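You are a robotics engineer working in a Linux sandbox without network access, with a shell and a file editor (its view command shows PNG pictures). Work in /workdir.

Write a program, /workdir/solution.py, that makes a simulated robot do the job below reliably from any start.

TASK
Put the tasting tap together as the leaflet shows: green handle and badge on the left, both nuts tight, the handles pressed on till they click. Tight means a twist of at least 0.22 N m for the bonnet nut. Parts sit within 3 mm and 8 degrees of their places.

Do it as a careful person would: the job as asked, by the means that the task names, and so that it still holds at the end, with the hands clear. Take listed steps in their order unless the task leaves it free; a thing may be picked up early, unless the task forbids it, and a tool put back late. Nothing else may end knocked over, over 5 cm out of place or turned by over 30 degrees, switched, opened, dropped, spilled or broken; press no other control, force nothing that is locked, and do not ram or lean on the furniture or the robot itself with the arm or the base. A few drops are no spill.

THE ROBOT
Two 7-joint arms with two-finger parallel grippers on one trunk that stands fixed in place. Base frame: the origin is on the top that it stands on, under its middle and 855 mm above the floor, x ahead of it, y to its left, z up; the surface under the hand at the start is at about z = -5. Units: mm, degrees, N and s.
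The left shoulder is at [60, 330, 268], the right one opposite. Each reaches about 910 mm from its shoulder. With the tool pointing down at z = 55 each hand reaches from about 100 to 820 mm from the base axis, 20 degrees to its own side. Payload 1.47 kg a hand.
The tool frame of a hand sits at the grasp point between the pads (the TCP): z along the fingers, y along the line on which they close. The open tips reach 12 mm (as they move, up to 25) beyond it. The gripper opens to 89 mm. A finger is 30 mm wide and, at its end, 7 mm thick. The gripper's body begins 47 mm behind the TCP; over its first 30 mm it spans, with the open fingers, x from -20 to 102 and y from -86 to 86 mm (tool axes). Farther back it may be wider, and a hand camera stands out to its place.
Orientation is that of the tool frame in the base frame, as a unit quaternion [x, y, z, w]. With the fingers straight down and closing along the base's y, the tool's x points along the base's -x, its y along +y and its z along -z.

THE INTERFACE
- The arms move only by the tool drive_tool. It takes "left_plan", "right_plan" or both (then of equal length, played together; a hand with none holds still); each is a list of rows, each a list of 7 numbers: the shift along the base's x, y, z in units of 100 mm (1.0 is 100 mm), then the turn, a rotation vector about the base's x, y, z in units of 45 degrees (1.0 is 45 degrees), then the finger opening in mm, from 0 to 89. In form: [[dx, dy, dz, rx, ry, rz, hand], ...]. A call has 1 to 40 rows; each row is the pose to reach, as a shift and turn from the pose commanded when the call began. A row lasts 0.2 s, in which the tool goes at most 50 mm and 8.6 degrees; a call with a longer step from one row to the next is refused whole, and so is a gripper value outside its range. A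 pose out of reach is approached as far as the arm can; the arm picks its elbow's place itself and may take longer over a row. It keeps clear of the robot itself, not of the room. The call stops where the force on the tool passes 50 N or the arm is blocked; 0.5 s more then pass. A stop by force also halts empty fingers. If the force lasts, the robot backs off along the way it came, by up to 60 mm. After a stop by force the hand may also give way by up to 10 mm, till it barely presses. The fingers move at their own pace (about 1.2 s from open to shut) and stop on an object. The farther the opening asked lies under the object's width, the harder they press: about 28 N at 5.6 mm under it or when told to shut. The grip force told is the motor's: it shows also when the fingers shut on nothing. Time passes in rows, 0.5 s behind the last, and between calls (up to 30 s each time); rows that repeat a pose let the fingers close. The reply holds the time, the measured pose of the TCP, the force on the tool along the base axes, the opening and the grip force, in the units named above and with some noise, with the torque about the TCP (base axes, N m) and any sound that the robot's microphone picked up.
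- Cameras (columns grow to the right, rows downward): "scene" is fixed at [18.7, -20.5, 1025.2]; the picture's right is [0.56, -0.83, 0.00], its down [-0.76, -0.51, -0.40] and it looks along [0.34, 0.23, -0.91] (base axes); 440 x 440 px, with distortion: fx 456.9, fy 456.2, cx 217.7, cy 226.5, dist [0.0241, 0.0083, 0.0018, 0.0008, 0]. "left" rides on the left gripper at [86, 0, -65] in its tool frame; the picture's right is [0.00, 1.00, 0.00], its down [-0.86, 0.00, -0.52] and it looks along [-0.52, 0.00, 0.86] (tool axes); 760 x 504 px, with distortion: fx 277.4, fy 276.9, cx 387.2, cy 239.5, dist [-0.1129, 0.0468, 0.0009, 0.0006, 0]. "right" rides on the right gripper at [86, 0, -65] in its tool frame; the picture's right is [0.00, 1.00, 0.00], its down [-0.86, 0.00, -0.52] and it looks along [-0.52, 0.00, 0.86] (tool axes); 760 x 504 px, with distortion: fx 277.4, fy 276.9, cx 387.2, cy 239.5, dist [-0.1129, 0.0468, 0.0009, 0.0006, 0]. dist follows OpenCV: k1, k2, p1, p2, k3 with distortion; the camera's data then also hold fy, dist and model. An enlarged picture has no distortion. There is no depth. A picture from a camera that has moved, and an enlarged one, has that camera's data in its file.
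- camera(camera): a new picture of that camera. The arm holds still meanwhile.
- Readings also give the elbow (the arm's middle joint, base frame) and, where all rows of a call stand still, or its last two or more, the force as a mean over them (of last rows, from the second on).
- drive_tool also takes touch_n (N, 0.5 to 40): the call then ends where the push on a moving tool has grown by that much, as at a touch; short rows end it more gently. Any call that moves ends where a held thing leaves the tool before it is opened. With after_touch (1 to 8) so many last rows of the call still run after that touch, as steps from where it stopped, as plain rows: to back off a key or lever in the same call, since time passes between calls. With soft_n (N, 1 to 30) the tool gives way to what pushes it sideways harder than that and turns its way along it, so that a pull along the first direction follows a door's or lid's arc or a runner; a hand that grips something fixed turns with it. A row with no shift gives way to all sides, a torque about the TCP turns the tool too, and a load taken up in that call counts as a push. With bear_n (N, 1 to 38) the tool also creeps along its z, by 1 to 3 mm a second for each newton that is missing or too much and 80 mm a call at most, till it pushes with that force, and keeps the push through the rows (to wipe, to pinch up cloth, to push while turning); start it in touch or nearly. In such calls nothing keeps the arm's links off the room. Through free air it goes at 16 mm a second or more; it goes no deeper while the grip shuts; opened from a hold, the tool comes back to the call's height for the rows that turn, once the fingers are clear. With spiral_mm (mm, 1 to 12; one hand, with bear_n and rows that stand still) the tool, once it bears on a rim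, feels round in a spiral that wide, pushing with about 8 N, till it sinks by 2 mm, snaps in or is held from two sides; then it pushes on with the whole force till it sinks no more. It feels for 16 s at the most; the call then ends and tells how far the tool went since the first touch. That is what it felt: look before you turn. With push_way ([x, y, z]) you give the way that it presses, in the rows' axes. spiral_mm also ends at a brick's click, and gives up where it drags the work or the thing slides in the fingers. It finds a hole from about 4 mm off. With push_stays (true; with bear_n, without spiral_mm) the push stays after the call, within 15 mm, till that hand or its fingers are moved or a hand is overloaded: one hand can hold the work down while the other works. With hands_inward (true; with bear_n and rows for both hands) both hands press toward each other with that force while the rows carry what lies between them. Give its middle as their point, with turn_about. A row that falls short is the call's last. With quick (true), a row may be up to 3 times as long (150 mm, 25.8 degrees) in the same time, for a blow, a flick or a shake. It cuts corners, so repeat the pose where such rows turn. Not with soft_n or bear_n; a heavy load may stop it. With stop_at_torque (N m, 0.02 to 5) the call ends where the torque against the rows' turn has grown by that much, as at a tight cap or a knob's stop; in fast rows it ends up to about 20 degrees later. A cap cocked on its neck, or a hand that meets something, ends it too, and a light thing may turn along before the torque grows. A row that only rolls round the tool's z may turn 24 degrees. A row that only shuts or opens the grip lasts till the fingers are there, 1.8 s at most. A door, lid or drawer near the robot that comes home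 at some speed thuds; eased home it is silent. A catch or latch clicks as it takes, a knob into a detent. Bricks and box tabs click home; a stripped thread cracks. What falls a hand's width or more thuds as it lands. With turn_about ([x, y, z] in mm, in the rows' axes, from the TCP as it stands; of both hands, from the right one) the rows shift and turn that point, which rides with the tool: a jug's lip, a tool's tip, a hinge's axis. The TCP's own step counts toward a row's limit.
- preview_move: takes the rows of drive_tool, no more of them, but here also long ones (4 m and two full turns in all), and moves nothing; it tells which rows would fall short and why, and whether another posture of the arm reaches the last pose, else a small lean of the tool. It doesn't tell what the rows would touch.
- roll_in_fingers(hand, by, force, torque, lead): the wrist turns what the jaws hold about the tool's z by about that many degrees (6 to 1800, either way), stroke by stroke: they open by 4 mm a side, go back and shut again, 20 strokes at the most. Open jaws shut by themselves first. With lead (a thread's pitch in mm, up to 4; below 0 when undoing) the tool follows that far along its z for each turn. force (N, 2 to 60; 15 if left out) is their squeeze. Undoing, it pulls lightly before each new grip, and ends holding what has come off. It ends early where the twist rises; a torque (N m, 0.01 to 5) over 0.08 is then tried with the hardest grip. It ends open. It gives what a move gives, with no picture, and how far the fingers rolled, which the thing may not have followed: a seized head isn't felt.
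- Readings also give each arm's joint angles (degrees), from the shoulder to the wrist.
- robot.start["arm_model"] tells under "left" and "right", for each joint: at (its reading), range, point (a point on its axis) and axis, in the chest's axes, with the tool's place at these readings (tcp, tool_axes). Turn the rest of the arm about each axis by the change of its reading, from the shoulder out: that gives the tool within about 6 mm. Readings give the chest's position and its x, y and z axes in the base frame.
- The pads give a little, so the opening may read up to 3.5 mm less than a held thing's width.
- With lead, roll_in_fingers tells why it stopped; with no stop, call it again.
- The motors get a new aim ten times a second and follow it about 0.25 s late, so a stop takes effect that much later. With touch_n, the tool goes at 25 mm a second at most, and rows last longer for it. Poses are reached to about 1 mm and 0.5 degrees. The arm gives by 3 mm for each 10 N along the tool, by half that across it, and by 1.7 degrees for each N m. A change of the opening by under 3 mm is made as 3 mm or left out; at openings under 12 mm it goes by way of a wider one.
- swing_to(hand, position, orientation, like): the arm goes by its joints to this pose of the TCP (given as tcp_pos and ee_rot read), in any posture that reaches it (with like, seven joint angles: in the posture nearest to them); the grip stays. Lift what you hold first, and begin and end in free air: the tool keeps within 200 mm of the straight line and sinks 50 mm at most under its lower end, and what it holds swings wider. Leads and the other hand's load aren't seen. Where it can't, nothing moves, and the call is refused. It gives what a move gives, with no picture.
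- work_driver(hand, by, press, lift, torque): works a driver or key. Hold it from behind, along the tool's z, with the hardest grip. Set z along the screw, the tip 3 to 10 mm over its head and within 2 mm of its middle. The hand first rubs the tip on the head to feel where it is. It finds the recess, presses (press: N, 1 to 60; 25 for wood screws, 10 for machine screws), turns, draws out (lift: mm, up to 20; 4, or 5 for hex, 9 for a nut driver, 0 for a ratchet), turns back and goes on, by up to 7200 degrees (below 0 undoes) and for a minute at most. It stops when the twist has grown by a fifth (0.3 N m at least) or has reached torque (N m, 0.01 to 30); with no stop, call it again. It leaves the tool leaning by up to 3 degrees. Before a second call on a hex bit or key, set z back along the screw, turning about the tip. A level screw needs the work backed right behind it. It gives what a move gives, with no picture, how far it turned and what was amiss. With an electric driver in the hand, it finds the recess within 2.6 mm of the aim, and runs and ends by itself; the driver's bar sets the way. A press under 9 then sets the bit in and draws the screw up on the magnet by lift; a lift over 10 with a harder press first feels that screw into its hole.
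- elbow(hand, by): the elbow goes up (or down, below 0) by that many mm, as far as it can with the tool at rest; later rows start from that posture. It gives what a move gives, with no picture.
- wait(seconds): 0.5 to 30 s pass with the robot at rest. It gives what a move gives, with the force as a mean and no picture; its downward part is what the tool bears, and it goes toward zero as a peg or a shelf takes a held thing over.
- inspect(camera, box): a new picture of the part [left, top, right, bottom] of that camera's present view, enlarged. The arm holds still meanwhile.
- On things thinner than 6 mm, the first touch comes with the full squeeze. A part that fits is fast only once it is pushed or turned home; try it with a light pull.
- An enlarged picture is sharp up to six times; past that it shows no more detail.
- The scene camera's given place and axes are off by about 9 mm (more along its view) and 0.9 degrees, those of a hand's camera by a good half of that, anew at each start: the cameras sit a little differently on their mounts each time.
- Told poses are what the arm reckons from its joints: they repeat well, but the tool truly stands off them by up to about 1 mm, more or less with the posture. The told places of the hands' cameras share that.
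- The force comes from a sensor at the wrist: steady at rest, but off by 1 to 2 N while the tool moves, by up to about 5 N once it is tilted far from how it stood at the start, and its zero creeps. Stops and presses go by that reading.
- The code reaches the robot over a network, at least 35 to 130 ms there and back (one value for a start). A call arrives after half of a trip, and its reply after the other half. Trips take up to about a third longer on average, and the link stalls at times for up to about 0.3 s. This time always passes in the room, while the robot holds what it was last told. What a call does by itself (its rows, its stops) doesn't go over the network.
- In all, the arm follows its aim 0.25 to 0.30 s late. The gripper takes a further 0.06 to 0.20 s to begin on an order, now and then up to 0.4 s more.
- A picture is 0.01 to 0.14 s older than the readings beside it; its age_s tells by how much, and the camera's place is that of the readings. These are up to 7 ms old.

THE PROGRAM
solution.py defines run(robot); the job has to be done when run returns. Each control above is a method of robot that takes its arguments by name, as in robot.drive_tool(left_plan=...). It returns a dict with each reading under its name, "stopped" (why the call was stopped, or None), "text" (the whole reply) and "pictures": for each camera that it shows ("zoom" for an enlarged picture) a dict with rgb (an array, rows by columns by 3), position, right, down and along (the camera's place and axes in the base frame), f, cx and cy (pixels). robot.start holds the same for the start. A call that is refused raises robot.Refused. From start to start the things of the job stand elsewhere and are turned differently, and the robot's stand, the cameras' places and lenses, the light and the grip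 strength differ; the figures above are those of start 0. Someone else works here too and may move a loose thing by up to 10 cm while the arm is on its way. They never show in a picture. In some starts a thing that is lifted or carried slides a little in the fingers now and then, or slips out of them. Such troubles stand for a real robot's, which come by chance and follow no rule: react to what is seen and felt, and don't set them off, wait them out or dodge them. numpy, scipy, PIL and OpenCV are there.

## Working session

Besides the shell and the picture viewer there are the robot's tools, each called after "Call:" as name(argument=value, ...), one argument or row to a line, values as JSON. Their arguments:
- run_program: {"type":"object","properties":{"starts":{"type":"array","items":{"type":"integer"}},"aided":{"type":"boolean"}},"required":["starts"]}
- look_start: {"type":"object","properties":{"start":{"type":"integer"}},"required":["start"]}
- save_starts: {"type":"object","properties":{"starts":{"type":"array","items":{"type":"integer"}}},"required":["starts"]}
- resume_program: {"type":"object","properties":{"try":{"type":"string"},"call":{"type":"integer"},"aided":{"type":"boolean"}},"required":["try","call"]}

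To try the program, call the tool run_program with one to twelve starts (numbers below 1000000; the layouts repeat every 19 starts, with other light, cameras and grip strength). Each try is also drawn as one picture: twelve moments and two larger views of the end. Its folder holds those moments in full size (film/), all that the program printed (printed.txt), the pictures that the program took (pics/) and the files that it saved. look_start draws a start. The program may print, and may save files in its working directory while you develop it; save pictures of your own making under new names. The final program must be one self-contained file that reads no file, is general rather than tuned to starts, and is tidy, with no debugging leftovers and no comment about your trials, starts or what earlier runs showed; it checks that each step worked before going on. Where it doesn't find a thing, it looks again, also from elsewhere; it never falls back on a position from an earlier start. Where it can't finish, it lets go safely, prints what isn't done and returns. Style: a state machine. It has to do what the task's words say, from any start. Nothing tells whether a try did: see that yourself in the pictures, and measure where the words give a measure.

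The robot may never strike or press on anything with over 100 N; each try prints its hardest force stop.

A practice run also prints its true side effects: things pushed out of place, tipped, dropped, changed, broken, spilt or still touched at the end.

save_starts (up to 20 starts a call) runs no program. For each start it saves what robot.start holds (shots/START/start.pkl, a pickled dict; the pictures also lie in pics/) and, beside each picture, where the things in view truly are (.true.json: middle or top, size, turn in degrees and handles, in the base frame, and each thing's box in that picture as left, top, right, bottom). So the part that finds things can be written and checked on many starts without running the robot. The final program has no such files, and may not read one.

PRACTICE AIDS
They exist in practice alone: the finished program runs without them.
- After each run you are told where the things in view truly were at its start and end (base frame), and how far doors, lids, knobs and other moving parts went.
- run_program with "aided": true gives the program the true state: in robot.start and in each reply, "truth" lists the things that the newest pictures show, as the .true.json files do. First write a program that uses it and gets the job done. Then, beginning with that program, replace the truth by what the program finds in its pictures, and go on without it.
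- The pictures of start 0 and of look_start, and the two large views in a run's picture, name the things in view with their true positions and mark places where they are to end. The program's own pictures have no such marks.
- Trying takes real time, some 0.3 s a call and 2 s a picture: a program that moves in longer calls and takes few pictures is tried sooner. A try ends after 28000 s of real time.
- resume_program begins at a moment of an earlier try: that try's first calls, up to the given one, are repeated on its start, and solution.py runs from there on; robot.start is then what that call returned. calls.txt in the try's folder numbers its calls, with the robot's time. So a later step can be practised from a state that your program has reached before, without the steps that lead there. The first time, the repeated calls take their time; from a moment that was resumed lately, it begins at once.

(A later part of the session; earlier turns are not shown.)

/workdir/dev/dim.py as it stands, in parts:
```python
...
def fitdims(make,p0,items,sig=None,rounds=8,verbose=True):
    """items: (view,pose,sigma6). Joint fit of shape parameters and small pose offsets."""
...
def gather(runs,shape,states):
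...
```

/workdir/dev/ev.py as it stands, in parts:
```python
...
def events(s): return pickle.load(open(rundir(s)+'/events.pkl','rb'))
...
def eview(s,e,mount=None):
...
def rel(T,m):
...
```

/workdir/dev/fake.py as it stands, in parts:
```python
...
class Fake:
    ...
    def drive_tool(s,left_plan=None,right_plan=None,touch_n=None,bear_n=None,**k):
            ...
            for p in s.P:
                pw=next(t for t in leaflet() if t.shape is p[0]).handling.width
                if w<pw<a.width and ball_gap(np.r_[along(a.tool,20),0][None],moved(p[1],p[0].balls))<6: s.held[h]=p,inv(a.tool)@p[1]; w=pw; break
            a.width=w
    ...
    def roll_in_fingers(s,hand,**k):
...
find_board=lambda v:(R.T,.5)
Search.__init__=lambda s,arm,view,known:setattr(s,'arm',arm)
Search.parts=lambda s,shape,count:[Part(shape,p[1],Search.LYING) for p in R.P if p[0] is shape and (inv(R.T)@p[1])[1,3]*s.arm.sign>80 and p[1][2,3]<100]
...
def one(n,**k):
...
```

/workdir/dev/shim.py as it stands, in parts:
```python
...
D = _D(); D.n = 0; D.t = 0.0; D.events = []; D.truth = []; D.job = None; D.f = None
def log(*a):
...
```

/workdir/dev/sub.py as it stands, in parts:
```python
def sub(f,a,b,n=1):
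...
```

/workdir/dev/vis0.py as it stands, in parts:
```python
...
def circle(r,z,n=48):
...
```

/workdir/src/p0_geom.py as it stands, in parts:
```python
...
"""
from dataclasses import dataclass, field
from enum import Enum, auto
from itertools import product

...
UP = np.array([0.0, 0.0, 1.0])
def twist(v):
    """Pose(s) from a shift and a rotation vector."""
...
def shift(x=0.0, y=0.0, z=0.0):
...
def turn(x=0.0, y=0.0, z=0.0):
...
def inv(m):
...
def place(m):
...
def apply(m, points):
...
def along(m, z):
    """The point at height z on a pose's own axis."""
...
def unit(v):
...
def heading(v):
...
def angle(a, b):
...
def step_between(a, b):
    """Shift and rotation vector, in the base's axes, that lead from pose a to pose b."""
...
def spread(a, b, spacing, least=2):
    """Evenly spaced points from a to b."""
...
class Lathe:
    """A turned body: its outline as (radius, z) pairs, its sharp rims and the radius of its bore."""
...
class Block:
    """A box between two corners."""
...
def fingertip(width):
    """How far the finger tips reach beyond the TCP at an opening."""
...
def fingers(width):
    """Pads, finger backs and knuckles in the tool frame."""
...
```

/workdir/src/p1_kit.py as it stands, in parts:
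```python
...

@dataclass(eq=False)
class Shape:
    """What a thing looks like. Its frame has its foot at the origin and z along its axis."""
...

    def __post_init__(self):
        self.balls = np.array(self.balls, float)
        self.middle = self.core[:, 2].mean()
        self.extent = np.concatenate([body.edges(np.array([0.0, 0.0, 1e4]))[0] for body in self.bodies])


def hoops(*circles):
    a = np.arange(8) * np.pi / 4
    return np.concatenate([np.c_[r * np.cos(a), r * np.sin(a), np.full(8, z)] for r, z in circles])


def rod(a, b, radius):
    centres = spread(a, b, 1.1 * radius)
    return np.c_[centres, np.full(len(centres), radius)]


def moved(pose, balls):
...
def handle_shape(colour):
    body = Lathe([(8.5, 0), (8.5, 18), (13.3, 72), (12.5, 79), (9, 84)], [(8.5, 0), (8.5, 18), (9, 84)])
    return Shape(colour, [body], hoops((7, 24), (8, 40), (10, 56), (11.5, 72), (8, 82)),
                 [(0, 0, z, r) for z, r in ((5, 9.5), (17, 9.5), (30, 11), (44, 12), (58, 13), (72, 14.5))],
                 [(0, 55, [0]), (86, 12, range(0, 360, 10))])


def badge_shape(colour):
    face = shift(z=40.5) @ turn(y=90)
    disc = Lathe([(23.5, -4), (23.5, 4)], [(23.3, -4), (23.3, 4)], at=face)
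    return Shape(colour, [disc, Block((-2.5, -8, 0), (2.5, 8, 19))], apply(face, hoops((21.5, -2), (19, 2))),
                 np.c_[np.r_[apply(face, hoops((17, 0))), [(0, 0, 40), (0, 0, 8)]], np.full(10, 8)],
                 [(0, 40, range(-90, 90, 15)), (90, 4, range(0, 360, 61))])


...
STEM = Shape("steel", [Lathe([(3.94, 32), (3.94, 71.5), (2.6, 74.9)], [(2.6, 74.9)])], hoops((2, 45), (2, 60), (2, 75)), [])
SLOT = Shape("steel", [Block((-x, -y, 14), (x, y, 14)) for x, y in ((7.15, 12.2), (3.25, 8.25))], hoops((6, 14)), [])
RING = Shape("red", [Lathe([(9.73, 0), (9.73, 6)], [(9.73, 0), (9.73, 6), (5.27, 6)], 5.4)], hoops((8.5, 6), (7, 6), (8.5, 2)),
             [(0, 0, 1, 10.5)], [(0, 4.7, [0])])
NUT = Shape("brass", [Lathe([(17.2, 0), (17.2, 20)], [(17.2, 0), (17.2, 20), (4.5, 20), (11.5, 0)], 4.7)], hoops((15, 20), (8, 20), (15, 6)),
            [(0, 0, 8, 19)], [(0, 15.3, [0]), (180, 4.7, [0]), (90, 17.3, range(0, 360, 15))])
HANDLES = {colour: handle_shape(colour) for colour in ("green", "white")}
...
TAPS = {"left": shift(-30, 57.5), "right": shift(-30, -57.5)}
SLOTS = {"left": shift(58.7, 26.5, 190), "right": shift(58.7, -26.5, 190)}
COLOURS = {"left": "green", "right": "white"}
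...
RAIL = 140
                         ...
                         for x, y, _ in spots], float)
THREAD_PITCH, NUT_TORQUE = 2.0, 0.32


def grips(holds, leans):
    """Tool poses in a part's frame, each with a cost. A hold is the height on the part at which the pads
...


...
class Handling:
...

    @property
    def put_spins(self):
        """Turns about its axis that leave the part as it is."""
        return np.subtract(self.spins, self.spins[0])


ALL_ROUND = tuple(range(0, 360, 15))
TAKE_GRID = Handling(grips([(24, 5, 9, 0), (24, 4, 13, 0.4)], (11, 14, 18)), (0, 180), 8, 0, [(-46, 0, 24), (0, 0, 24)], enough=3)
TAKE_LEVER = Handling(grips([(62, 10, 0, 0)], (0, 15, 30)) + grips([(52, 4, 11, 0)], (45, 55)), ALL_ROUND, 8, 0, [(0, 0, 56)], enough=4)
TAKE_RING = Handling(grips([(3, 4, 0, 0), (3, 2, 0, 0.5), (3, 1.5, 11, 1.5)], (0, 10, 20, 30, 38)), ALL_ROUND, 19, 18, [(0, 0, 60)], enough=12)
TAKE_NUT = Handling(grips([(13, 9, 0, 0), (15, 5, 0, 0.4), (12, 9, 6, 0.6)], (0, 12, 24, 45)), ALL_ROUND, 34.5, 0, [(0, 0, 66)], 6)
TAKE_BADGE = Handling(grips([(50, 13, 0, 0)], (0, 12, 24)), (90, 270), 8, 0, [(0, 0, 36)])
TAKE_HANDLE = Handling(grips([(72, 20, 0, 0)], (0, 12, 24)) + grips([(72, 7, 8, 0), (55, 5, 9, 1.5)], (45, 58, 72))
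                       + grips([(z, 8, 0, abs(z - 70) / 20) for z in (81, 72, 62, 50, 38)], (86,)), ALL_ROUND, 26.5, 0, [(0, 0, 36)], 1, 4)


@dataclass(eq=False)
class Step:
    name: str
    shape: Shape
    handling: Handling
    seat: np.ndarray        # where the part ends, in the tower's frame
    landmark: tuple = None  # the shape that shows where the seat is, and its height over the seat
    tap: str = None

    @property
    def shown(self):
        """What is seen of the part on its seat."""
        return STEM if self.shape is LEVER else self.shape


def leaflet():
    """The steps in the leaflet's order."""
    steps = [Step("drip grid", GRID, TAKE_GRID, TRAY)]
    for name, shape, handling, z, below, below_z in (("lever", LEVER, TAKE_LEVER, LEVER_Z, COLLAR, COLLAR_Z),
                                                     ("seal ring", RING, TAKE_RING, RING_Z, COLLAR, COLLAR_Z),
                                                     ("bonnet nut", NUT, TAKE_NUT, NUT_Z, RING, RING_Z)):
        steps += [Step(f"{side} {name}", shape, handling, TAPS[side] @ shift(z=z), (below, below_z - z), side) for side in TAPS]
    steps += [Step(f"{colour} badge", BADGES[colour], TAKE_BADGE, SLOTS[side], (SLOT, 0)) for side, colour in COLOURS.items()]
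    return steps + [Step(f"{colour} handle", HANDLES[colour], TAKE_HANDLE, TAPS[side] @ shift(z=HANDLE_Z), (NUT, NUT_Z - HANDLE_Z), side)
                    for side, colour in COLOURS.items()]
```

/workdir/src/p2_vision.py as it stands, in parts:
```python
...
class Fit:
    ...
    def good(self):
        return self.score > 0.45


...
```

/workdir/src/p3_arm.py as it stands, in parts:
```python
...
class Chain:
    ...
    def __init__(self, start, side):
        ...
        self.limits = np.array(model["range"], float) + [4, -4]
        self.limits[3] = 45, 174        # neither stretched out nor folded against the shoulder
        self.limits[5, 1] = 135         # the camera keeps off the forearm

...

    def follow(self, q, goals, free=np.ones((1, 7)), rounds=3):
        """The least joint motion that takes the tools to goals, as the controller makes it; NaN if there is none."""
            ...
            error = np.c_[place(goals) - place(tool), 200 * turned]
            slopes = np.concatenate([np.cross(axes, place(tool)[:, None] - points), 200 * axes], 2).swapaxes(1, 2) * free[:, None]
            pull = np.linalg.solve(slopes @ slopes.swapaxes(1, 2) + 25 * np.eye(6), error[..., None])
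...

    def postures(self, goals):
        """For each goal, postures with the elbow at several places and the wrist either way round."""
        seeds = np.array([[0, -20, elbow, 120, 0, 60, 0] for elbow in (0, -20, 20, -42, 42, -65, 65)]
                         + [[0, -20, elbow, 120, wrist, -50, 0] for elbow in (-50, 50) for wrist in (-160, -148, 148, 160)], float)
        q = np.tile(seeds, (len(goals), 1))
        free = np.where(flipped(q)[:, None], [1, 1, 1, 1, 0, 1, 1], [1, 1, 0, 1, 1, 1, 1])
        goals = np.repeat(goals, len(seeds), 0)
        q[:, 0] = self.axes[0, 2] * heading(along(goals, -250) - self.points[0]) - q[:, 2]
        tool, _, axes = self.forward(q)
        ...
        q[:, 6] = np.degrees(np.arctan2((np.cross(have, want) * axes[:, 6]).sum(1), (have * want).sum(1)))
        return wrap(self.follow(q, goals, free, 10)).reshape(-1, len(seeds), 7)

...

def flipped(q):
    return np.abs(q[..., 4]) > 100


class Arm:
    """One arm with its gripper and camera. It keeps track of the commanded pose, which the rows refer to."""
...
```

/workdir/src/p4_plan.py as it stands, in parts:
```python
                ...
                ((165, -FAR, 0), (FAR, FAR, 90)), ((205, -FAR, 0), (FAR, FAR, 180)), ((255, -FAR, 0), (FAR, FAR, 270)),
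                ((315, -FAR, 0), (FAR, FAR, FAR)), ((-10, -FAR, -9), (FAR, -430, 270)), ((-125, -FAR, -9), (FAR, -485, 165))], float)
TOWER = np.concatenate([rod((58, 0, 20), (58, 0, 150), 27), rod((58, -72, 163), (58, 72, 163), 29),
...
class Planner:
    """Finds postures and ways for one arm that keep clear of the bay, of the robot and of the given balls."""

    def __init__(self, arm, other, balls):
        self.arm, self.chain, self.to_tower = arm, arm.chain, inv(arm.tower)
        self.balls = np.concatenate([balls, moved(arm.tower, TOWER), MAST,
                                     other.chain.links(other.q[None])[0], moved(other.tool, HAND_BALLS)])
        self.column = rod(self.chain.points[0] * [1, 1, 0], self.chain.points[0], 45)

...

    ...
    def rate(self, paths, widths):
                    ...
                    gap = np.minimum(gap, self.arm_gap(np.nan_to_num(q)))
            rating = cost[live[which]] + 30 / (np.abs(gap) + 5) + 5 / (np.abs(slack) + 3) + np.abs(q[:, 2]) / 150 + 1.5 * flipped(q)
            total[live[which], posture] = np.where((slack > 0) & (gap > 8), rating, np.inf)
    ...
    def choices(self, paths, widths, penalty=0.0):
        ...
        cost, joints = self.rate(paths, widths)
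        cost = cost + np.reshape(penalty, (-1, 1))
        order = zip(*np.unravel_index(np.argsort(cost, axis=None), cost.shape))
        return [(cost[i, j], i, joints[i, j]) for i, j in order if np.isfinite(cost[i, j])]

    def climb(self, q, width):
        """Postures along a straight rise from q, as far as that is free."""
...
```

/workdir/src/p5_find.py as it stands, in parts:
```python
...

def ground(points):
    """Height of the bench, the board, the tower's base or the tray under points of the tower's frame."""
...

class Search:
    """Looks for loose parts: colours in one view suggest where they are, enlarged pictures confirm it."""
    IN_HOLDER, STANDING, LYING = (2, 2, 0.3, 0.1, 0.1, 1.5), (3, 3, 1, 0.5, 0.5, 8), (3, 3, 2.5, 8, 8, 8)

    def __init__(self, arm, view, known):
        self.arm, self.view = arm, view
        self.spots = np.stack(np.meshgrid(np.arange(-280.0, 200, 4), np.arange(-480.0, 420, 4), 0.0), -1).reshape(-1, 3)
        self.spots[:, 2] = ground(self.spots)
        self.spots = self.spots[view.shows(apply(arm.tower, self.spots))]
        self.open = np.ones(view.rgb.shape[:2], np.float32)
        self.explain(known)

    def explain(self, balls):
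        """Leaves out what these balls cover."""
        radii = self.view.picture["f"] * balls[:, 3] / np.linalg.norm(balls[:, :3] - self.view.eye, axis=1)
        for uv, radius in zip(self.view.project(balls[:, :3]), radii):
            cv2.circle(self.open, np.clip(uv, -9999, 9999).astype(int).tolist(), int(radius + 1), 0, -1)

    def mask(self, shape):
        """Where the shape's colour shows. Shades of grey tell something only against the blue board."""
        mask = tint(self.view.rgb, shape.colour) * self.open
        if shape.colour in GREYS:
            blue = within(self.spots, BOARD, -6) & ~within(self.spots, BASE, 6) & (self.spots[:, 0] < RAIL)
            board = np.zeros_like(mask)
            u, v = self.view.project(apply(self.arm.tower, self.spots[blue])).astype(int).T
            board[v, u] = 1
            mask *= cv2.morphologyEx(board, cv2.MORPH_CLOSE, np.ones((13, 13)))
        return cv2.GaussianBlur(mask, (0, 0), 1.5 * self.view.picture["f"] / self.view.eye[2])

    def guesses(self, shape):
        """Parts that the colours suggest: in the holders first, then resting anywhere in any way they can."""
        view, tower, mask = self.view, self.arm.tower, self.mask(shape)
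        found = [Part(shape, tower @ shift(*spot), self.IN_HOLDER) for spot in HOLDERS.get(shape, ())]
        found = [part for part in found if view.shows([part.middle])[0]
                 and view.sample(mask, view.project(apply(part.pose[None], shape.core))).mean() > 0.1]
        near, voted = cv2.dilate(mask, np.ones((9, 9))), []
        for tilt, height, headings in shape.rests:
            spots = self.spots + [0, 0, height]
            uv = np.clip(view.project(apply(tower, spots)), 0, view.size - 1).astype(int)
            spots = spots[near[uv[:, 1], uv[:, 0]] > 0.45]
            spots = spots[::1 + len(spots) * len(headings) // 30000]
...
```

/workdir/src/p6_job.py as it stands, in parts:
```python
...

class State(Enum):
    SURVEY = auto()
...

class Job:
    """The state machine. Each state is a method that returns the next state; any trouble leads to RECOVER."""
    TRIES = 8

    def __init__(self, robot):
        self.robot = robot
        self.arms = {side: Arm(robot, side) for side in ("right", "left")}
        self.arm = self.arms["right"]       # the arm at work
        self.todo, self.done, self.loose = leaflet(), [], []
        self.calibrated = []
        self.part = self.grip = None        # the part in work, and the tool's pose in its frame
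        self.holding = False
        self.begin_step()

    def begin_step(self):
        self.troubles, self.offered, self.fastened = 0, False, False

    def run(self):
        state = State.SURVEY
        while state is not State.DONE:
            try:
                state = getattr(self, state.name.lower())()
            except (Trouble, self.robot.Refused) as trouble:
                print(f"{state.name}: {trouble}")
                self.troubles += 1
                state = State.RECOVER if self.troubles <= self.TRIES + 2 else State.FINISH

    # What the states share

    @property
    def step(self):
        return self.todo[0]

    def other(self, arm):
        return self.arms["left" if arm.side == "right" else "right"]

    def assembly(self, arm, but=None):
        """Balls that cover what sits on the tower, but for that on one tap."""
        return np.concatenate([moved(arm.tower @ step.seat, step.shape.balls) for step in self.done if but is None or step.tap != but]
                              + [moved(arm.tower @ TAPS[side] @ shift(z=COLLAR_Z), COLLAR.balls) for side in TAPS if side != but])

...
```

View /tmp/a.png

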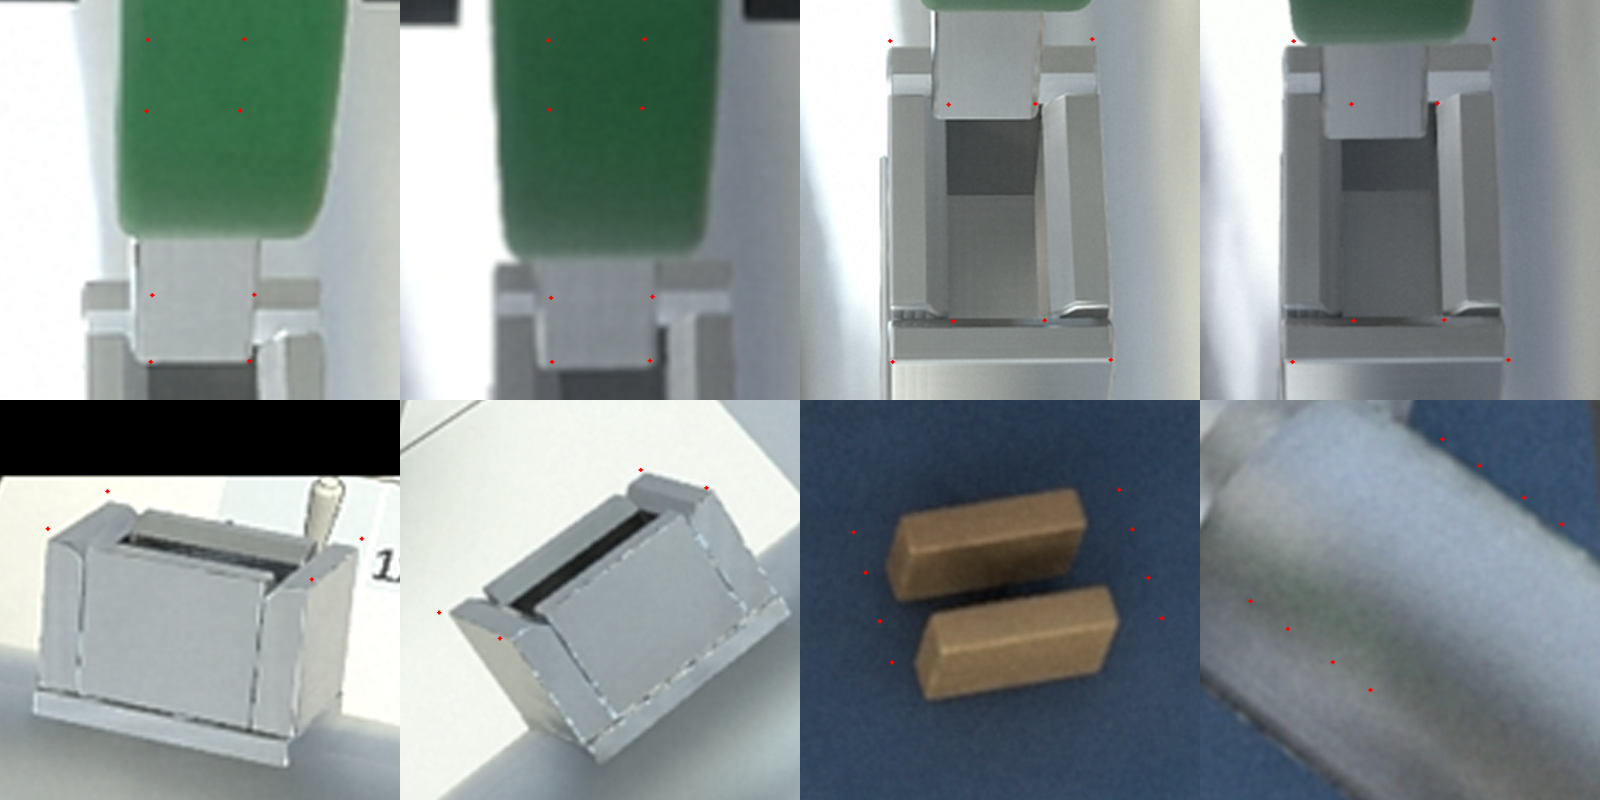

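```bash
cd /workdir && rm -f /tmp/a.png; python - <<'E'
exec(open('/workdir/dev/dim.py').read())
def slot(p):
    a,b,c,d=p
    return Shape("steel", [Block((-x, -y, 14), (x, y, 14)) for x, y in ((a,b), (c,d))], hoops((6, 14)), [])
items=[];Ts=[]
for s,e,m in gather((42,43,46),'SLOT',('insert',)):
    items.append((eview(s,e),e[2]['tower']@shift(60,27*np.sign(m[1,3]),190),(.4,.4,.1,0,0,0))); Ts.append(e[2]['tower'])
for s,e,m in gather((42,43,46),'COLLARS',('calibrate',)):
    for y in(27,-27):
        v=eview(s,e); F=events(s)[-1][2][e[2]['side']]['tower']@shift(60,y,190); v=eview(s,e,events(s)[-1][2][e[2]['side']]['mount'])
        if v.shows(apply(F,SLOT.extent)).all(): items.append((v,F,(.4,.4,.1,0,0,0))); Ts.append(F@shift(-60,-y,-190))
p,P=fitdims(slot,[7,12.2,4.7,9.8],items,sig=[.3]*4,rounds=10,verbose=False); print(len(items),p)
print(np.array([place(inv(T)@m) for T,m in zip(Ts,P)]).T)
for (v,m,_),T in list(zip(items,Ts))[:7]:
    print([(rel(T,f.pose)[1:11],round(f.edges,2)) for f in [Fitter(v,slot(p),m@shift(*d),(.8,.8,.15,0,0,0)).fit() for d in((0,0),(.8,.8),(-.8,-.8))]])
def badge(p):
    a,b,z=p
    return Shape('green',[Lathe([(23.4,-3),(23.4,3)],[(22.4,-4),(22.4,4)],at=shift(z=40.35)@turn(y=90)),Block((-a,-b,z),(a,b,19))],BADGES['green'].core,[])
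items=[]
for s,e,m in gather((42,43,46),'BADGE',('carry','insert')):
    g=e[2]['guess']; items.append((eview(s,e),g,(.7,.7,.7,.1,.1,.5)))
p,P=fitdims(badge,[2.9,8,0],items,sig=[.5,.3,.3],rounds=12,verbose=False); print(len(items),p)
E
```

```text
14 [ 7.04 12.28  4.84  9.83]
[[ 60.1   60.01  59.67  59.68  60.02  59.64  59.85  59.97  59.96  59.77  59.25  59.68  59.86  60.45]
 [ 26.86 -27.49  27.02  27.12 -26.95  26.97 -27.33  26.33 -27.01  26.86  26.97  26.84 -26.72  27.07]
 [189.99 189.97 190.01 190.01 190.   190.01 189.98 189.94 189.99 189.97 189.98 189.97 189.96 190.06]]
[('60.1,26.9,', np.float64(0.76)), ('60.1,26.9,', np.float64(0.76)), ('60.1,26.8,', np.float64(0.76))]
[('60.0,-27.5', np.float64(0.76)), ('60.0,-27.5', np.float64(0.76)), ('60.0,-27.5', np.float64(0.76))]
[('59.7,27.0,', np.float64(0.67)), ('59.7,27.0,', np.float64(0.67)), ('59.7,27.0,', np.float64(0.67))]
[('59.7,27.1,', np.float64(0.7)), ('59.7,27.2,', np.float64(0.7)), ('59.7,27.1,', np.float64(0.7))]
[('60.0,-26.9', np.float64(0.56)), ('60.0,-26.9', np.float64(0.56)), ('60.0,-27.0', np.float64(0.56))]
[('59.6,27.0,', np.float64(0.8)), ('59.6,27.0,', np.float64(0.8)), ('59.6,26.9,', np.float64(0.8))]
[('59.8,-27.3', np.float64(0.76)), ('59.8,-27.3', np.float64(0.76)), ('59.8,-27.4', np.float64(0.75))]
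16 [3.09 7.97 0.02]
```

```bash
cd /workdir && cp -r src /tmp/src_021 && python - <<'E'
exec(open('/workdir/dev/sub.py').read())
f='p1_kit.py'
sub(f,'''    body = Lathe([(8.5, 0), (8.5, 18), (13.3, 72), (12.5, 79), (9, 84)], [(8.5, 0), (8.5, 18), (9, 84)])''','''    body = Lathe([(8.85, 0), (8.9, 18.2), (13.45, 70), (13.35, 77.7), (8.87, 83.8)], [(8.85, 0), (8.9, 18.2), (8.87, 83.8)])''')
sub(f,'''((5, 9.5), (17, 9.5), (30, 11), (44, 12), (58, 13), (72, 14.5))''','''((5, 10), (17, 10), (30, 11), (44, 12.5), (58, 13.5), (73, 15))''')
sub(f,'''    face = shift(z=40.5) @ turn(y=90)
    disc = Lathe([(23.5, -4), (23.5, 4)], [(23.3, -4), (23.3, 4)], at=face)
    return Shape(colour, [disc, Block((-2.5, -8, 0), (2.5, 8, 19))],''','''    face = shift(z=40.4) @ turn(y=90)
    disc = Lathe([(22.7, -4), (23.4, -3), (23.4, 3), (22.7, 4)], [(22.9, -4), (22.9, 4)], at=face)
    return Shape(colour, [disc, Block((-3, -8, 0), (3, 8, 19))],''')
sub(f,"((7.15, 12.2), (3.25, 8.25))","((7.05, 12.25), (4.85, 9.85))")
sub(f,'''[Lathe([(17.2, 0), (17.2, 20)], [(17.2, 0), (17.2, 20), (4.5, 20), (11.5, 0)], 4.7)]''','''[Lathe([(17.1, 0), (17.1, 20)], [(17.1, 0), (17.1, 20), (4.57, 20), (11.5, 0)], 4.7)]''')
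sub(f,'''[(0, 15.3, [0]), (180, 4.7, [0]), (90, 17.3, range(0, 360, 15))])''','''[(0, 15.3, [0]), (90, 17.3, range(0, 360, 15)), (180, 4.7, [0])],
            [(25, 20, [a]) for a in (90, 180, 270)])''')
sub(f,'''
    def __post_init__(self):''','''    perches: list = field(default_factory=list)     # the same for where it hangs over an edge

    def __post_init__(self):''')
sub(f,'''def rod(a, b, radius):
    centres = spread(a, b, 1.1 * radius)''','''def rod(a, b, radius, spacing=1.1):
    centres = spread(a, b, spacing * radius)''')
sub(f,'shift(58.7, 26.5, 190), "right": shift(58.7, -26.5, 190)','shift(60, 27, 190), "right": shift(60, -27, 190)')
s=open('src/'+f).read(); i=s.index('def grips(holds, leans):'); j=s.index('@dataclass(eq=False)\nclass Step:')
open('src/'+f,'w').write(s[:i]+'''ALL_ROUND = tuple(range(0, 360, 15))


@dataclass(eq=False)
class Hold:
    """A way to hold a part: the tool's pose in the part's frame, the width between the pads and a cost."""
    grip: np.ndarray
    width: float
    cost: float
    seats: bool = True      # whether the part can be put in like this


def holds(width, leans, *pads, spin=0):
    """Holds across a part's axis, leaning either way. Each of pads gives the height on the part at which they
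    touch, how far that lies from the finger tips and from their middle line, and a cost."""
    return [Hold(turn(z=spin) @ shift(z=height) @ turn(x=180) @ turn(y=lean) @ shift(-aside, 0, bite - fingertip(width)),
                 width, cost + abs(lean) / 25)
            for height, bite, offset, cost in pads for aside in {offset, -offset} for lean in {*leans, *(-a for a in leans)}]


@dataclass(eq=False)
class Handling:
    """How a kind of part is taken and put in."""
    holds: list
    spins: tuple            # turns about its axis that leave it as it is
    way_in: list            # places that it passes on its way to the seat, from the seat
    enough: float = 2.0     # how far above its resting place it may be let go
    proud: float = 0.0      # how far above its seat it rests till it is fastened
    squeeze: float = 0.0    # the opening asked for while it is held

    def alike(self, grip):
        """The grips that can't be told from this one."""
        return np.array([turn(z=spin) @ grip for spin in self.spins])


TAKE_GRID = Handling(holds(8, (12, 16), (24, 6, 13, 0)) + holds(8, (6,), (24, 9, 19, 1)) + holds(8, (0,), (24, 10, 23, 2.5)),
                     (0, 180), [(-44, 0, 80), (0, 0, 50)], enough=3)
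TAKE_LEVER = Handling(holds(8, (0, 15, 30), (62, 12, 0, 0)) + holds(8, (45, 55), (50, 4, 12, 0)) + holds(8, (90,), (49, 3.5, 0, 0)),
                      ALL_ROUND, [(0, 0, 56)], enough=4)
TAKE_RING = Handling(holds(19, (0, 10, 20, 30, 38), (3, 5, 0, 0), (3, 2, 0, 0.5), (3, 1.5, 11, 1.5), (3, 0.5, 12, 2)),
                     ALL_ROUND, [(0, 0, 60)], enough=12, squeeze=18)
TAKE_NUT = Handling(holds(34.5, (0, 12, 24, 45), (13, 9, 0, 0), (15, 5, 0, 0.4), (12, 9, 6, 0.6))
                    + holds(34.5, (45, 60, 90, 120, 135), (10, 6, 9, 0.5)), ALL_ROUND, [(0, 0, 66)], proud=6)
TAKE_BADGE = Handling(holds(8, (0, 12, 24), (50, 14, 0, 0), spin=90) + holds(47, (60, 75, 90), (40.4, 2, 12, 3)), (0, 180), [(0, 0, 36)])
TAKE_HANDLE = Handling(holds(26.5, (0, 12, 24), (72, 20, 0, 0)) + holds(26.5, (45, 58, 72), (72, 7, 8, 0), (55, 5, 9, 1.5))
                       + holds(26.5, (86,), *((z, 8, 0, abs(z - 70) / 20) for z in (81, 72, 62, 50, 38)))
                       + [replace(hold, seats=False) for hold in holds(22, (86, 116), (30, 5, 0, 0), (12, 5, 0, 1), (30, 4, 10, 0))]
                       + [Hold(shift(z=42) @ turn(x=side) @ shift(aside, 0, 3 - fingertip(84)), 84, 6, False)
                          for side in (-90, 90) for aside in (-10, 0, 10)],
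                       ALL_ROUND, [(0, 0, 36)], enough=4, proud=1)


'''+s[j:])
sub('p0_geom.py','from dataclasses import dataclass, field','from dataclasses import dataclass, field, replace')

f='p2_vision.py'
sub(f,"        return self.score > 0.45\n","        return self.score > 0.45 and self.colour > 0.3\n")

f='p3_arm.py'
sub(f,"45, 174        # neither","45, 178        # neither")
s=open('src/'+f).read(); i=s.index('    def postures(self, goals):'); j=s.index("        q[:, 0] = self.axes[0, 2]")
s=s[:i]+'''    def postures(self, goals):
        """For each goal, postures with the elbow at several places."""
        seeds = np.array([[0, -20, elbow, 120, 0, 60, 0] for elbow in (0, -20, 20, -42, 42, -65, 65)], float)
        q = np.tile(seeds, (len(goals), 1))
        goals = np.repeat(goals, len(seeds), 0)
'''+s[j:]
open('src/'+f,'w').write(s)
sub(f,"self.follow(q, goals, free, 10)","self.follow(q, goals, [1, 1, 0, 1, 1, 1, 1], 10)")
sub(f,"free=np.ones((1, 7)), rounds","free=1, rounds")
sub(f," * free[:, None]"," * free")
sub(f,'''def flipped(q):
    return np.abs(q[..., 4]) > 100


''','')

f='p4_plan.py'
sub(f,"((-10, -FAR, -9), (FAR, -430, 270))","((-10, -FAR, -9), (FAR, -485, 270))")
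sub(f,"MAST = ","BOTTLES = np.concatenate([rod((x, y, -5), (x, y, 235), 37.5, 0.45) for x, y in ((28, -471), (126, -463))])\nMAST = ")
sub(f,'''given balls."""

    def __init__(self, arm, other, balls):
        self.arm, self.chain, self.to_tower = arm, arm.chain, inv(arm.tower)
        self.balls = np.concatenate([balls, moved(arm.tower, TOWER), MAST,''','''given balls.
    The more troubles there have been, the more it varies its choices."""

    def __init__(self, arm, other, balls, troubles):
        self.arm, self.chain, self.to_tower, self.troubles = arm, arm.chain, inv(arm.tower), troubles
        self.balls = np.concatenate([balls, moved(arm.tower, np.r_[TOWER, BOTTLES]), MAST,''')
sub(f," + np.abs(q[:, 2]) / 150 + 1.5 * flipped(q)"," + np.abs(q[:, 2]) / 150 + (q[:, 4] / 120) ** 4")
sub(f,'''        cost = cost + np.reshape(penalty, (-1, 1))
''','''        whim = np.clip(self.troubles - 1, 0, 3) * np.random.default_rng(self.troubles).random(len(cost))
        cost = cost + (penalty + whim)[:, None]
''')
s=open('src/'+f).read(); i=s.index('    def climb(self, q, width):')
open('src/'+f,'w').write(s[:i]+'''    def blindness(self, tools, point):
        """A cost for what stands between the camera and a point."""
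        eyes = place(tools @ self.arm.camera_on_tool)[..., None, :]
        share = np.linspace(0.1, 0.8, 7)[:, None]
        cone = eyes + share * (point - eyes)
        near = self.balls[np.linalg.norm(self.balls[:, :3] - point, axis=1).argsort()[:50]]
        return np.clip(-ball_gap(np.concatenate([cone, 20 * share + 0 * cone[..., :1]], -1), near), 0, 20) / 4

    def takes(self, part, handling, room):
        """Ways to take a part with the fingers opened that much wider than it, the best first."""
        found = []
        for width in dict.fromkeys(hold.width for hold in handling.holds):
            options = [(hold, grip) for hold in handling.holds if hold.width == width
                       for grip in handling.alike(hold.grip) if angle((part.pose @ grip)[:3, 2], -UP) < 55]
            if options:
                opening, paths = min(width + room, 89), np.array([way_down(part.pose @ grip) for _, grip in options])
                penalty = self.blindness(paths[:, :2], part.middle).max(1) + [hold.cost + 20 / room for hold, _ in options]
                found += [Take(cost, self.arm, part, *options[i], q, opening) for cost, i, q in self.choices(paths, [opening, width], penalty)]
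        return sorted(found, key=lambda take: take.cost)

    def transfers(self, takes, seat, handling):
        """The best of takes after which the part can be put on seat, each with the posture to do that from."""
        found = []
        for hold in dict.fromkeys(take.hold for take in takes if take.hold.seats):
            mine = [take for take in takes if take.hold is hold][:25]
            if found and mine[0].cost > min(take.cost for take in found):
                break
            puts = self.choices(np.array([way_in(seat, handling, grip) for grip in handling.alike(hold.grip)]), [hold.width + 14])
            pairs = [replace(take, cost=take.cost + cost + apart(self.arm.q, take.q) + apart(take.q, q), then=q)
                     for take, (cost, _, q) in product(mine, puts[:25])]
            found += sorted(pairs, key=lambda take: take.cost)[:12:3]
        return sorted(found, key=lambda take: take.cost)

    def climb(self, q, width, load=None):
        """Postures along a straight rise from q, as far as that is free."""
        tool, ladder = self.chain.forward(q[None])[0], [q]
        for rise in np.arange(30, 470 - tool[0, 2, 3], 30):
            risen = shift(z=rise) @ tool
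            q = self.chain.follow(ladder[-1][None], risen)
            if self.chain.slack(q)[0] < -1e-9 or self.arm_gap(q)[0] < 4 or self.hand_gaps(risen, width)[1][0] < -1:
                break
            if load is not None and ball_gap(moved(risen, load), self.balls) < np.minimum(ball_gap(moved(tool, load), self.balls), 0):
                break
            ladder.append(q[0])
        return ladder

    def free(self, q0, q1, width, load):
        """Whether the straight way in joint space is clear."""
        q = np.linspace(q0, q1, 3 + int(np.abs((q1 - q0) * [1, 1, 1, 1, 1, 1, 0.4]).max() / 4))
        tools = self.chain.forward(q)[0]
        gaps = [*self.hand_gaps(tools, width), self.arm_gap(q)]
        if load is not None:
            balls = moved(tools, load)
            gaps += [ball_gap(balls, self.balls), (self.bay_gap(balls[..., :3]) - balls[..., 3]).min(1)]
        out = np.linspace(0, len(q) - 1, len(q))
        return all((gap >= np.minimum(15, np.minimum(gap[0] + 2 * out, gap[-1] + 2 * out[::-1]) - 2)).all() for gap in gaps)

    def route(self, q0, q1, width, load=None, high=False):
        """Postures to swing through between a rise from q0 and a descent to q1, as low or as high as may be, or None."""
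        up, down = self.climb(q0, width, load), self.climb(q1, width, load)
        pairs = {(min(i, len(up) - 1), min(j, len(down) - 1)) for i, j in product((0, 1, 3, 5, 7, 9, 11, 14), repeat=2)}
        for i, j in sorted(pairs, key=sum, reverse=high):
            if self.free(up[i], down[j], width, load):
                return [up[i], down[j]]
        stops = np.array([self.arm.tower @ shift(x, self.arm.sign * y, z) @ turn(z=spin) @ turn(x=180)
                          for x, y, z, spin in product((-40, 70), (60, 200), (300, 410), (0, 90, 180, 270))])
        detours = sorted((q for _, _, q in self.choices(stops[:, None], [width])), key=lambda q: apart(q0, q) + apart(q, q1))
        for q in detours[:40]:
            first = next((a for a in up[::-3] if self.free(a, q, width, load)), None)
            last = next((b for b in down[::-3] if first is not None and self.free(q, b, width, load)), None)
            if last is not None:
                return [first, q, last]
        return None

    def halves(self, q0, q1):
        """Splits a swing till each piece keeps near its chord."""
        start, middle, end = place(self.chain.forward(np.linspace(q0, q1, 3))[0])
        bulge = middle - (start + end) / 2
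        if np.linalg.norm(bulge) < 90 and bulge[2] > -25:
            return [q1]
        return self.halves(q0, (q0 + q1) / 2) + self.halves((q0 + q1) / 2, q1)

    def travel(self, q, load=None):
        """Takes the arm to posture q, by a higher way if the robot refuses the low one. False if there is none."""
        arm = self.arm
        for high in (False, True):
            way = [q] if np.abs(q - arm.q).max() < 0.5 else self.route(arm.q, q, max(arm.width, arm.opening), load, high)
            if way is None:
                break
            top, goal = self.chain.forward(np.array([way[0], q]))[0]
            stopped = top[2, 3] > arm.tool[2, 3] + 10 and arm.lift(top[2, 3] - arm.tool[2, 3], 40)
            try:
                for a, b in zip(way, way[1:]):
                    for piece in self.halves(a, b):
                        stopped = stopped or arm.swing(piece)
            except arm.robot.Refused:
                continue
            stopped = stopped or (arm.aim[2, 3] > goal[2, 3] + 10 and arm.line(goal))
            if stopped or np.linalg.norm(place(arm.tool) - place(goal)) > 5:
                raise Trouble(f"the {arm.side} arm stopped on its way ({stopped})")
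            return True
        return False

    def go(self, paths, width, penalty=0.0, load=None):
        """Takes the hand to the start of the best of some paths, and gives that path."""
        paths = np.array(paths)
        ranked = sorted(self.choices(paths, [width], penalty), key=lambda c: c[0] + apart(self.arm.q, c[2]))
        for _, index, q in ranked[:8]:
            if self.travel(q, load):
                return paths[index]
        raise Trouble(f"the {self.arm.side} arm finds no way")

    def back_off(self):
        """Lifts the hand off what it touches, as far as there is room."""
        self.arm.lift(np.clip(30 * (len(self.climb(self.arm.q, self.arm.width)) - 1), 15, 60), 10)


@dataclass(eq=False)
class Take:
    """A way to take a part: the grip, the posture and opening to start from, and the posture to carry it to."""
    cost: float
    arm: Arm
    part: Part
    hold: Hold
    grip: np.ndarray
    q: np.ndarray
    opening: float
    then: np.ndarray = None


def apart(q0, q1):
    """Cost of the swing between two postures."""
    return np.abs(q1 - q0).max() / 200 + np.abs(q1 - q0)[:6].max() / 200


def way_down(tool, height=70.0):
    """Tool poses from above to a grasp, as steeply as the plane of the fingers allows."""
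    y = tool[:3, 1]
    poses = np.tile(tool, (4, 1, 1))
    poses[:, :3, 3] += np.outer([height, height / 2, height / 5, 0], unit(UP - y[2] * y))
    return poses


def way_in(seat, handling, grip):
    """Tool poses that take a part, held with grip, to where it rests on its seat."""
    marks = np.array(handling.way_in + [(0, 0, handling.proud)], float)
    marks = np.concatenate([spread(a, b, 30)[:-1] for a, b in zip(marks, marks[1:])] + [marks[-1:]])
    return seat @ twist(np.c_[marks, 0 * marks]) @ grip


''')

f='p5_find.py'
s=open('src/'+f).read(); i=s.index('@dataclass(eq=False)\nclass Part:'); j=s.index('def ground(points):'); part=s[i:j]; s=s[:i]+s[j:]
i=s.index('class Search:')
open('src/'+f,'w').write(s[:i]+'''class Search:
    """Looks for loose parts: colours in one view suggest where they are, enlarged pictures confirm it."""
    IN_HOLDER, STANDING, LYING = (2, 2, 0.3, 0.1, 0.1, 1.5), (3, 3, 1, 0.5, 0.5, 8), (3, 3, 2.5, 8, 8, 8)

    def __init__(self, arm, view, before, known):
        self.arm, self.view = arm, view
        spots = np.stack(np.meshgrid(np.arange(-300.0, 260, 4), arm.sign * np.arange(-110.0, 480, 4), 0.0), -1).reshape(-1, 3)
        spots[:, 2] = ground(spots)
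        self.spots = spots[view.shows(apply(arm.tower, spots)) & ((spots[:, 0] < RAIL) | (spots[:, 1] < BOARD[0][1]))]
        self.telling = np.maximum(self.board(), self.changes(before))
        self.open = np.ones(view.rgb.shape[:2], np.float32)
        self.explain(known)

    def board(self):
        """Where the blue board lies in the picture."""
        blue = within(self.spots, BOARD, -6) & ~within(self.spots, BASE, 6)
        board = np.zeros(self.view.rgb.shape[:2], np.float32)
        u, v = self.view.project(apply(self.arm.tower, self.spots[blue])).astype(int).T
        board[v, u] = 1
        return cv2.morphologyEx(board, cv2.MORPH_CLOSE, np.ones((7, 7)))

    def changes(self, before):
        """Where the picture differs from an earlier one from the same place."""
        marks = apply(self.arm.tower, self.spots[::37])
        warp = cv2.findHomography(before.project(marks), self.view.project(marks))[0]
        now, then = (np.log(cv2.GaussianBlur(rgb, (0, 0), 0.9) + 15) for rgb in (
            self.view.rgb, cv2.warpPerspective(before.rgb, warp, self.view.size.tolist(), borderMode=cv2.BORDER_REPLICATE)))
        then += np.median(now - then, (0, 1))
        excess = np.maximum(now - cv2.dilate(then, None), cv2.erode(then, None) - now).mean(2)
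        return cv2.morphologyEx(ramp(excess, 0.03, 0.08), cv2.MORPH_CLOSE, np.ones((9, 9)))

    def explain(self, balls):
        """Leaves out what these balls cover."""
        radii = self.view.picture["f"] * balls[:, 3] / np.linalg.norm(balls[:, :3] - self.view.eye, axis=1)
        for uv, radius in zip(self.view.project(balls[:, :3]), radii):
            cv2.circle(self.open, np.clip(uv, -9999, 9999).astype(int).tolist(), int(radius + 1), 0, -1)

    def share(self, mask, shape, poses):
        """How much of the shape's core the mask covers, at each pose."""
        return self.view.sample(mask, self.view.project(apply(poses.reshape(-1, 4, 4), shape.core))).mean(1)

    def mask(self, shape):
        """Where the shape's colour shows. Shades of grey tell something only against the board or where they are new."""
        mask = tint(self.view.rgb, shape.colour) * self.open
        if shape.colour in GREYS:
            mask *= self.telling
        if shape.colour == "steel":
            mask *= 1 - 0.7 * tint(self.view.rgb, "black")
        return cv2.GaussianBlur(mask, (0, 0), 0.8)

    def guesses(self, shape):
        """Parts that the colours suggest: in the holders first, then resting anywhere in any way they can."""
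        view, tower, mask = self.view, self.arm.tower, self.mask(shape)
        held = [Part(shape, tower @ shift(*spot), self.IN_HOLDER) for spot in HOLDERS.get(shape, ()) if spot[1] * self.arm.sign > 0]
        voted = [(1 + self.share(mask, shape, part.pose)[0], part) for part in held if view.shows([part.middle])[0]]
        near = cv2.dilate(mask, np.ones((9, 9)))
        for tilt, height, headings in shape.rests + shape.perches:
            spots = self.spots + [0, 0, height]
            uv = np.clip(view.project(apply(tower, spots)), 0, view.size - 1).astype(int)
            spots = spots[near[uv[:, 1], uv[:, 0]] > 0.35]
            spots = spots[::1 + len(spots) * len(headings) // 30000]
            turns = np.array([shape.resting(tilt, a) for a in headings])
            poses = (tower @ twist(np.c_[spots, 0 * spots])[:, None] @ turns).reshape(-1, 4, 4) if len(spots) else tower[None]
            votes = self.share(mask, shape, poses)
            for _ in range(8):
                best = poses[votes.argmax()]
                if votes.max() > 0.3:
                    voted.append((votes.max(), Part(shape, best, self.STANDING if height > TALL else self.LYING)))
                same = np.linalg.norm(along(poses, shape.middle) - along(best, shape.middle), axis=1) < 30
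                alike = (angle(poses[:, :3, 2], best[:3, 2]) < 50) | (votes < 0.75 * votes.max())
                votes[same & alike] = 0
        return [part for _, part in sorted(voted, key=lambda vote: -vote[0])]

    def parts(self, shape, count):
        """Up to count parts of this shape, the clearest first."""
        view, guesses, found = self.view, self.guesses(shape), []
        while sum(fit.score > 0.6 for fit, _ in found) < count:
            guesses = [part for part in guesses if self.share(self.open, shape, part.pose) > 0.4]
            if not guesses:
                break
            ray = unit(guesses[0].middle - view.eye)
            rivals = [part for part in guesses if np.linalg.norm(np.cross(part.middle - view.eye, ray)) < 30]
            guesses = [part for part in guesses if part not in rivals]
            close_up, fits = self.arm.zoom(np.concatenate([apply(part.pose, shape.extent) for part in rivals]), 12), []
            for part in rivals:
                fits.append((Fitter(close_up, shape, part.pose, part.sigma).fit(), part.sigma))
                if fits[-1][0].score > 0.6 and part.sigma == self.IN_HOLDER:
                    break
            fit, sigma = max(fits, key=lambda f: f[0].score)
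            if fit.good:
                found.append((fit, sigma))
                if fit.score > 0.6:
                    self.explain(moved(fit.pose, shape.balls))
        parts = distinct([Part(shape, fit.pose, sigma) for fit, sigma in sorted(found, key=lambda f: -f[0].score)])[:count]
        for part in parts:
            self.explain(part.balls)
        return parts


def distinct(parts):
    """The parts without those that lie where an earlier one does."""
    return [part for i, part in enumerate(parts) if all(np.linalg.norm(part.middle - other.middle) > 12 for other in parts[:i])]


''')
part=part.rstrip('\n')+'''

    @property
    def balls(self):
        return moved(self.pose, self.shape.balls)


'''
sub('p1_kit.py','def hoops(*circles):',part+'def hoops(*circles):')
sub('p1_kit.py',''' for body in self.bodies])

''',''' for body in self.bodies])

    def resting(self, tilt, way):
        """The pose with the core's middle at the origin and the axis tilted toward a heading."""
        return turn(z=way) @ turn(y=tilt) @ shift(z=-self.middle)

''')
sub('p1_kit.py',"THREAD_PITCH, NUT_TORQUE = 2.0, 0.32\n\n\n","THREAD_PITCH, NUT_TORQUE = 2.0, 0.32\nTALL = 25       # a part with its core higher than this stands only upright, and safely only in a holder\n")
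sub('p1_kit.py',"range(0, 360, 61)","range(0, 360, 30)")
E
python - <<'E'
s=open('/workdir/src/p6_job.py').read(); i=s.index('class Job:')
open('/workdir/src/p6_job.py','w').write(s[:i]+'''class Job:
    """The state machine. Each state is a method that returns the next state; any trouble leads to RECOVER."""
    PATIENCE = 12       # troubles in one step after which the job is given up

    def __init__(self, robot):
        self.robot = robot
        self.arms = {side: Arm(robot, side) for side in ("right", "left")}
        self.arm = self.arms["right"]       # the arm at work
        self.todo, self.done, self.loose = leaflet(), [], []
        self.first_views = {}               # what each calibrated arm saw from its lookouts before anything was moved
        self.take = self.grip = None        # how the part in work is taken, and the tool's pose in its frame
        self.holding = False
        self.begin_step()

    def begin_step(self):
        self.troubles, self.offered, self.fastened = 0, False, False

    def run(self):
        state = State.SURVEY
        while state is not State.DONE:
            try:
                state = getattr(self, state.name.lower())()
            except (Trouble, self.robot.Refused) as trouble:
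                print(f"{state.name}: {trouble}")
                self.troubles += 1
                state = State.RECOVER
            if state is not State.DONE and self.troubles > self.PATIENCE + 4 * (state in (State.RECOVER, State.SET_DOWN)):
                state = State.FINISH

    # What the states share

    @property
    def step(self):
        return self.todo[0]

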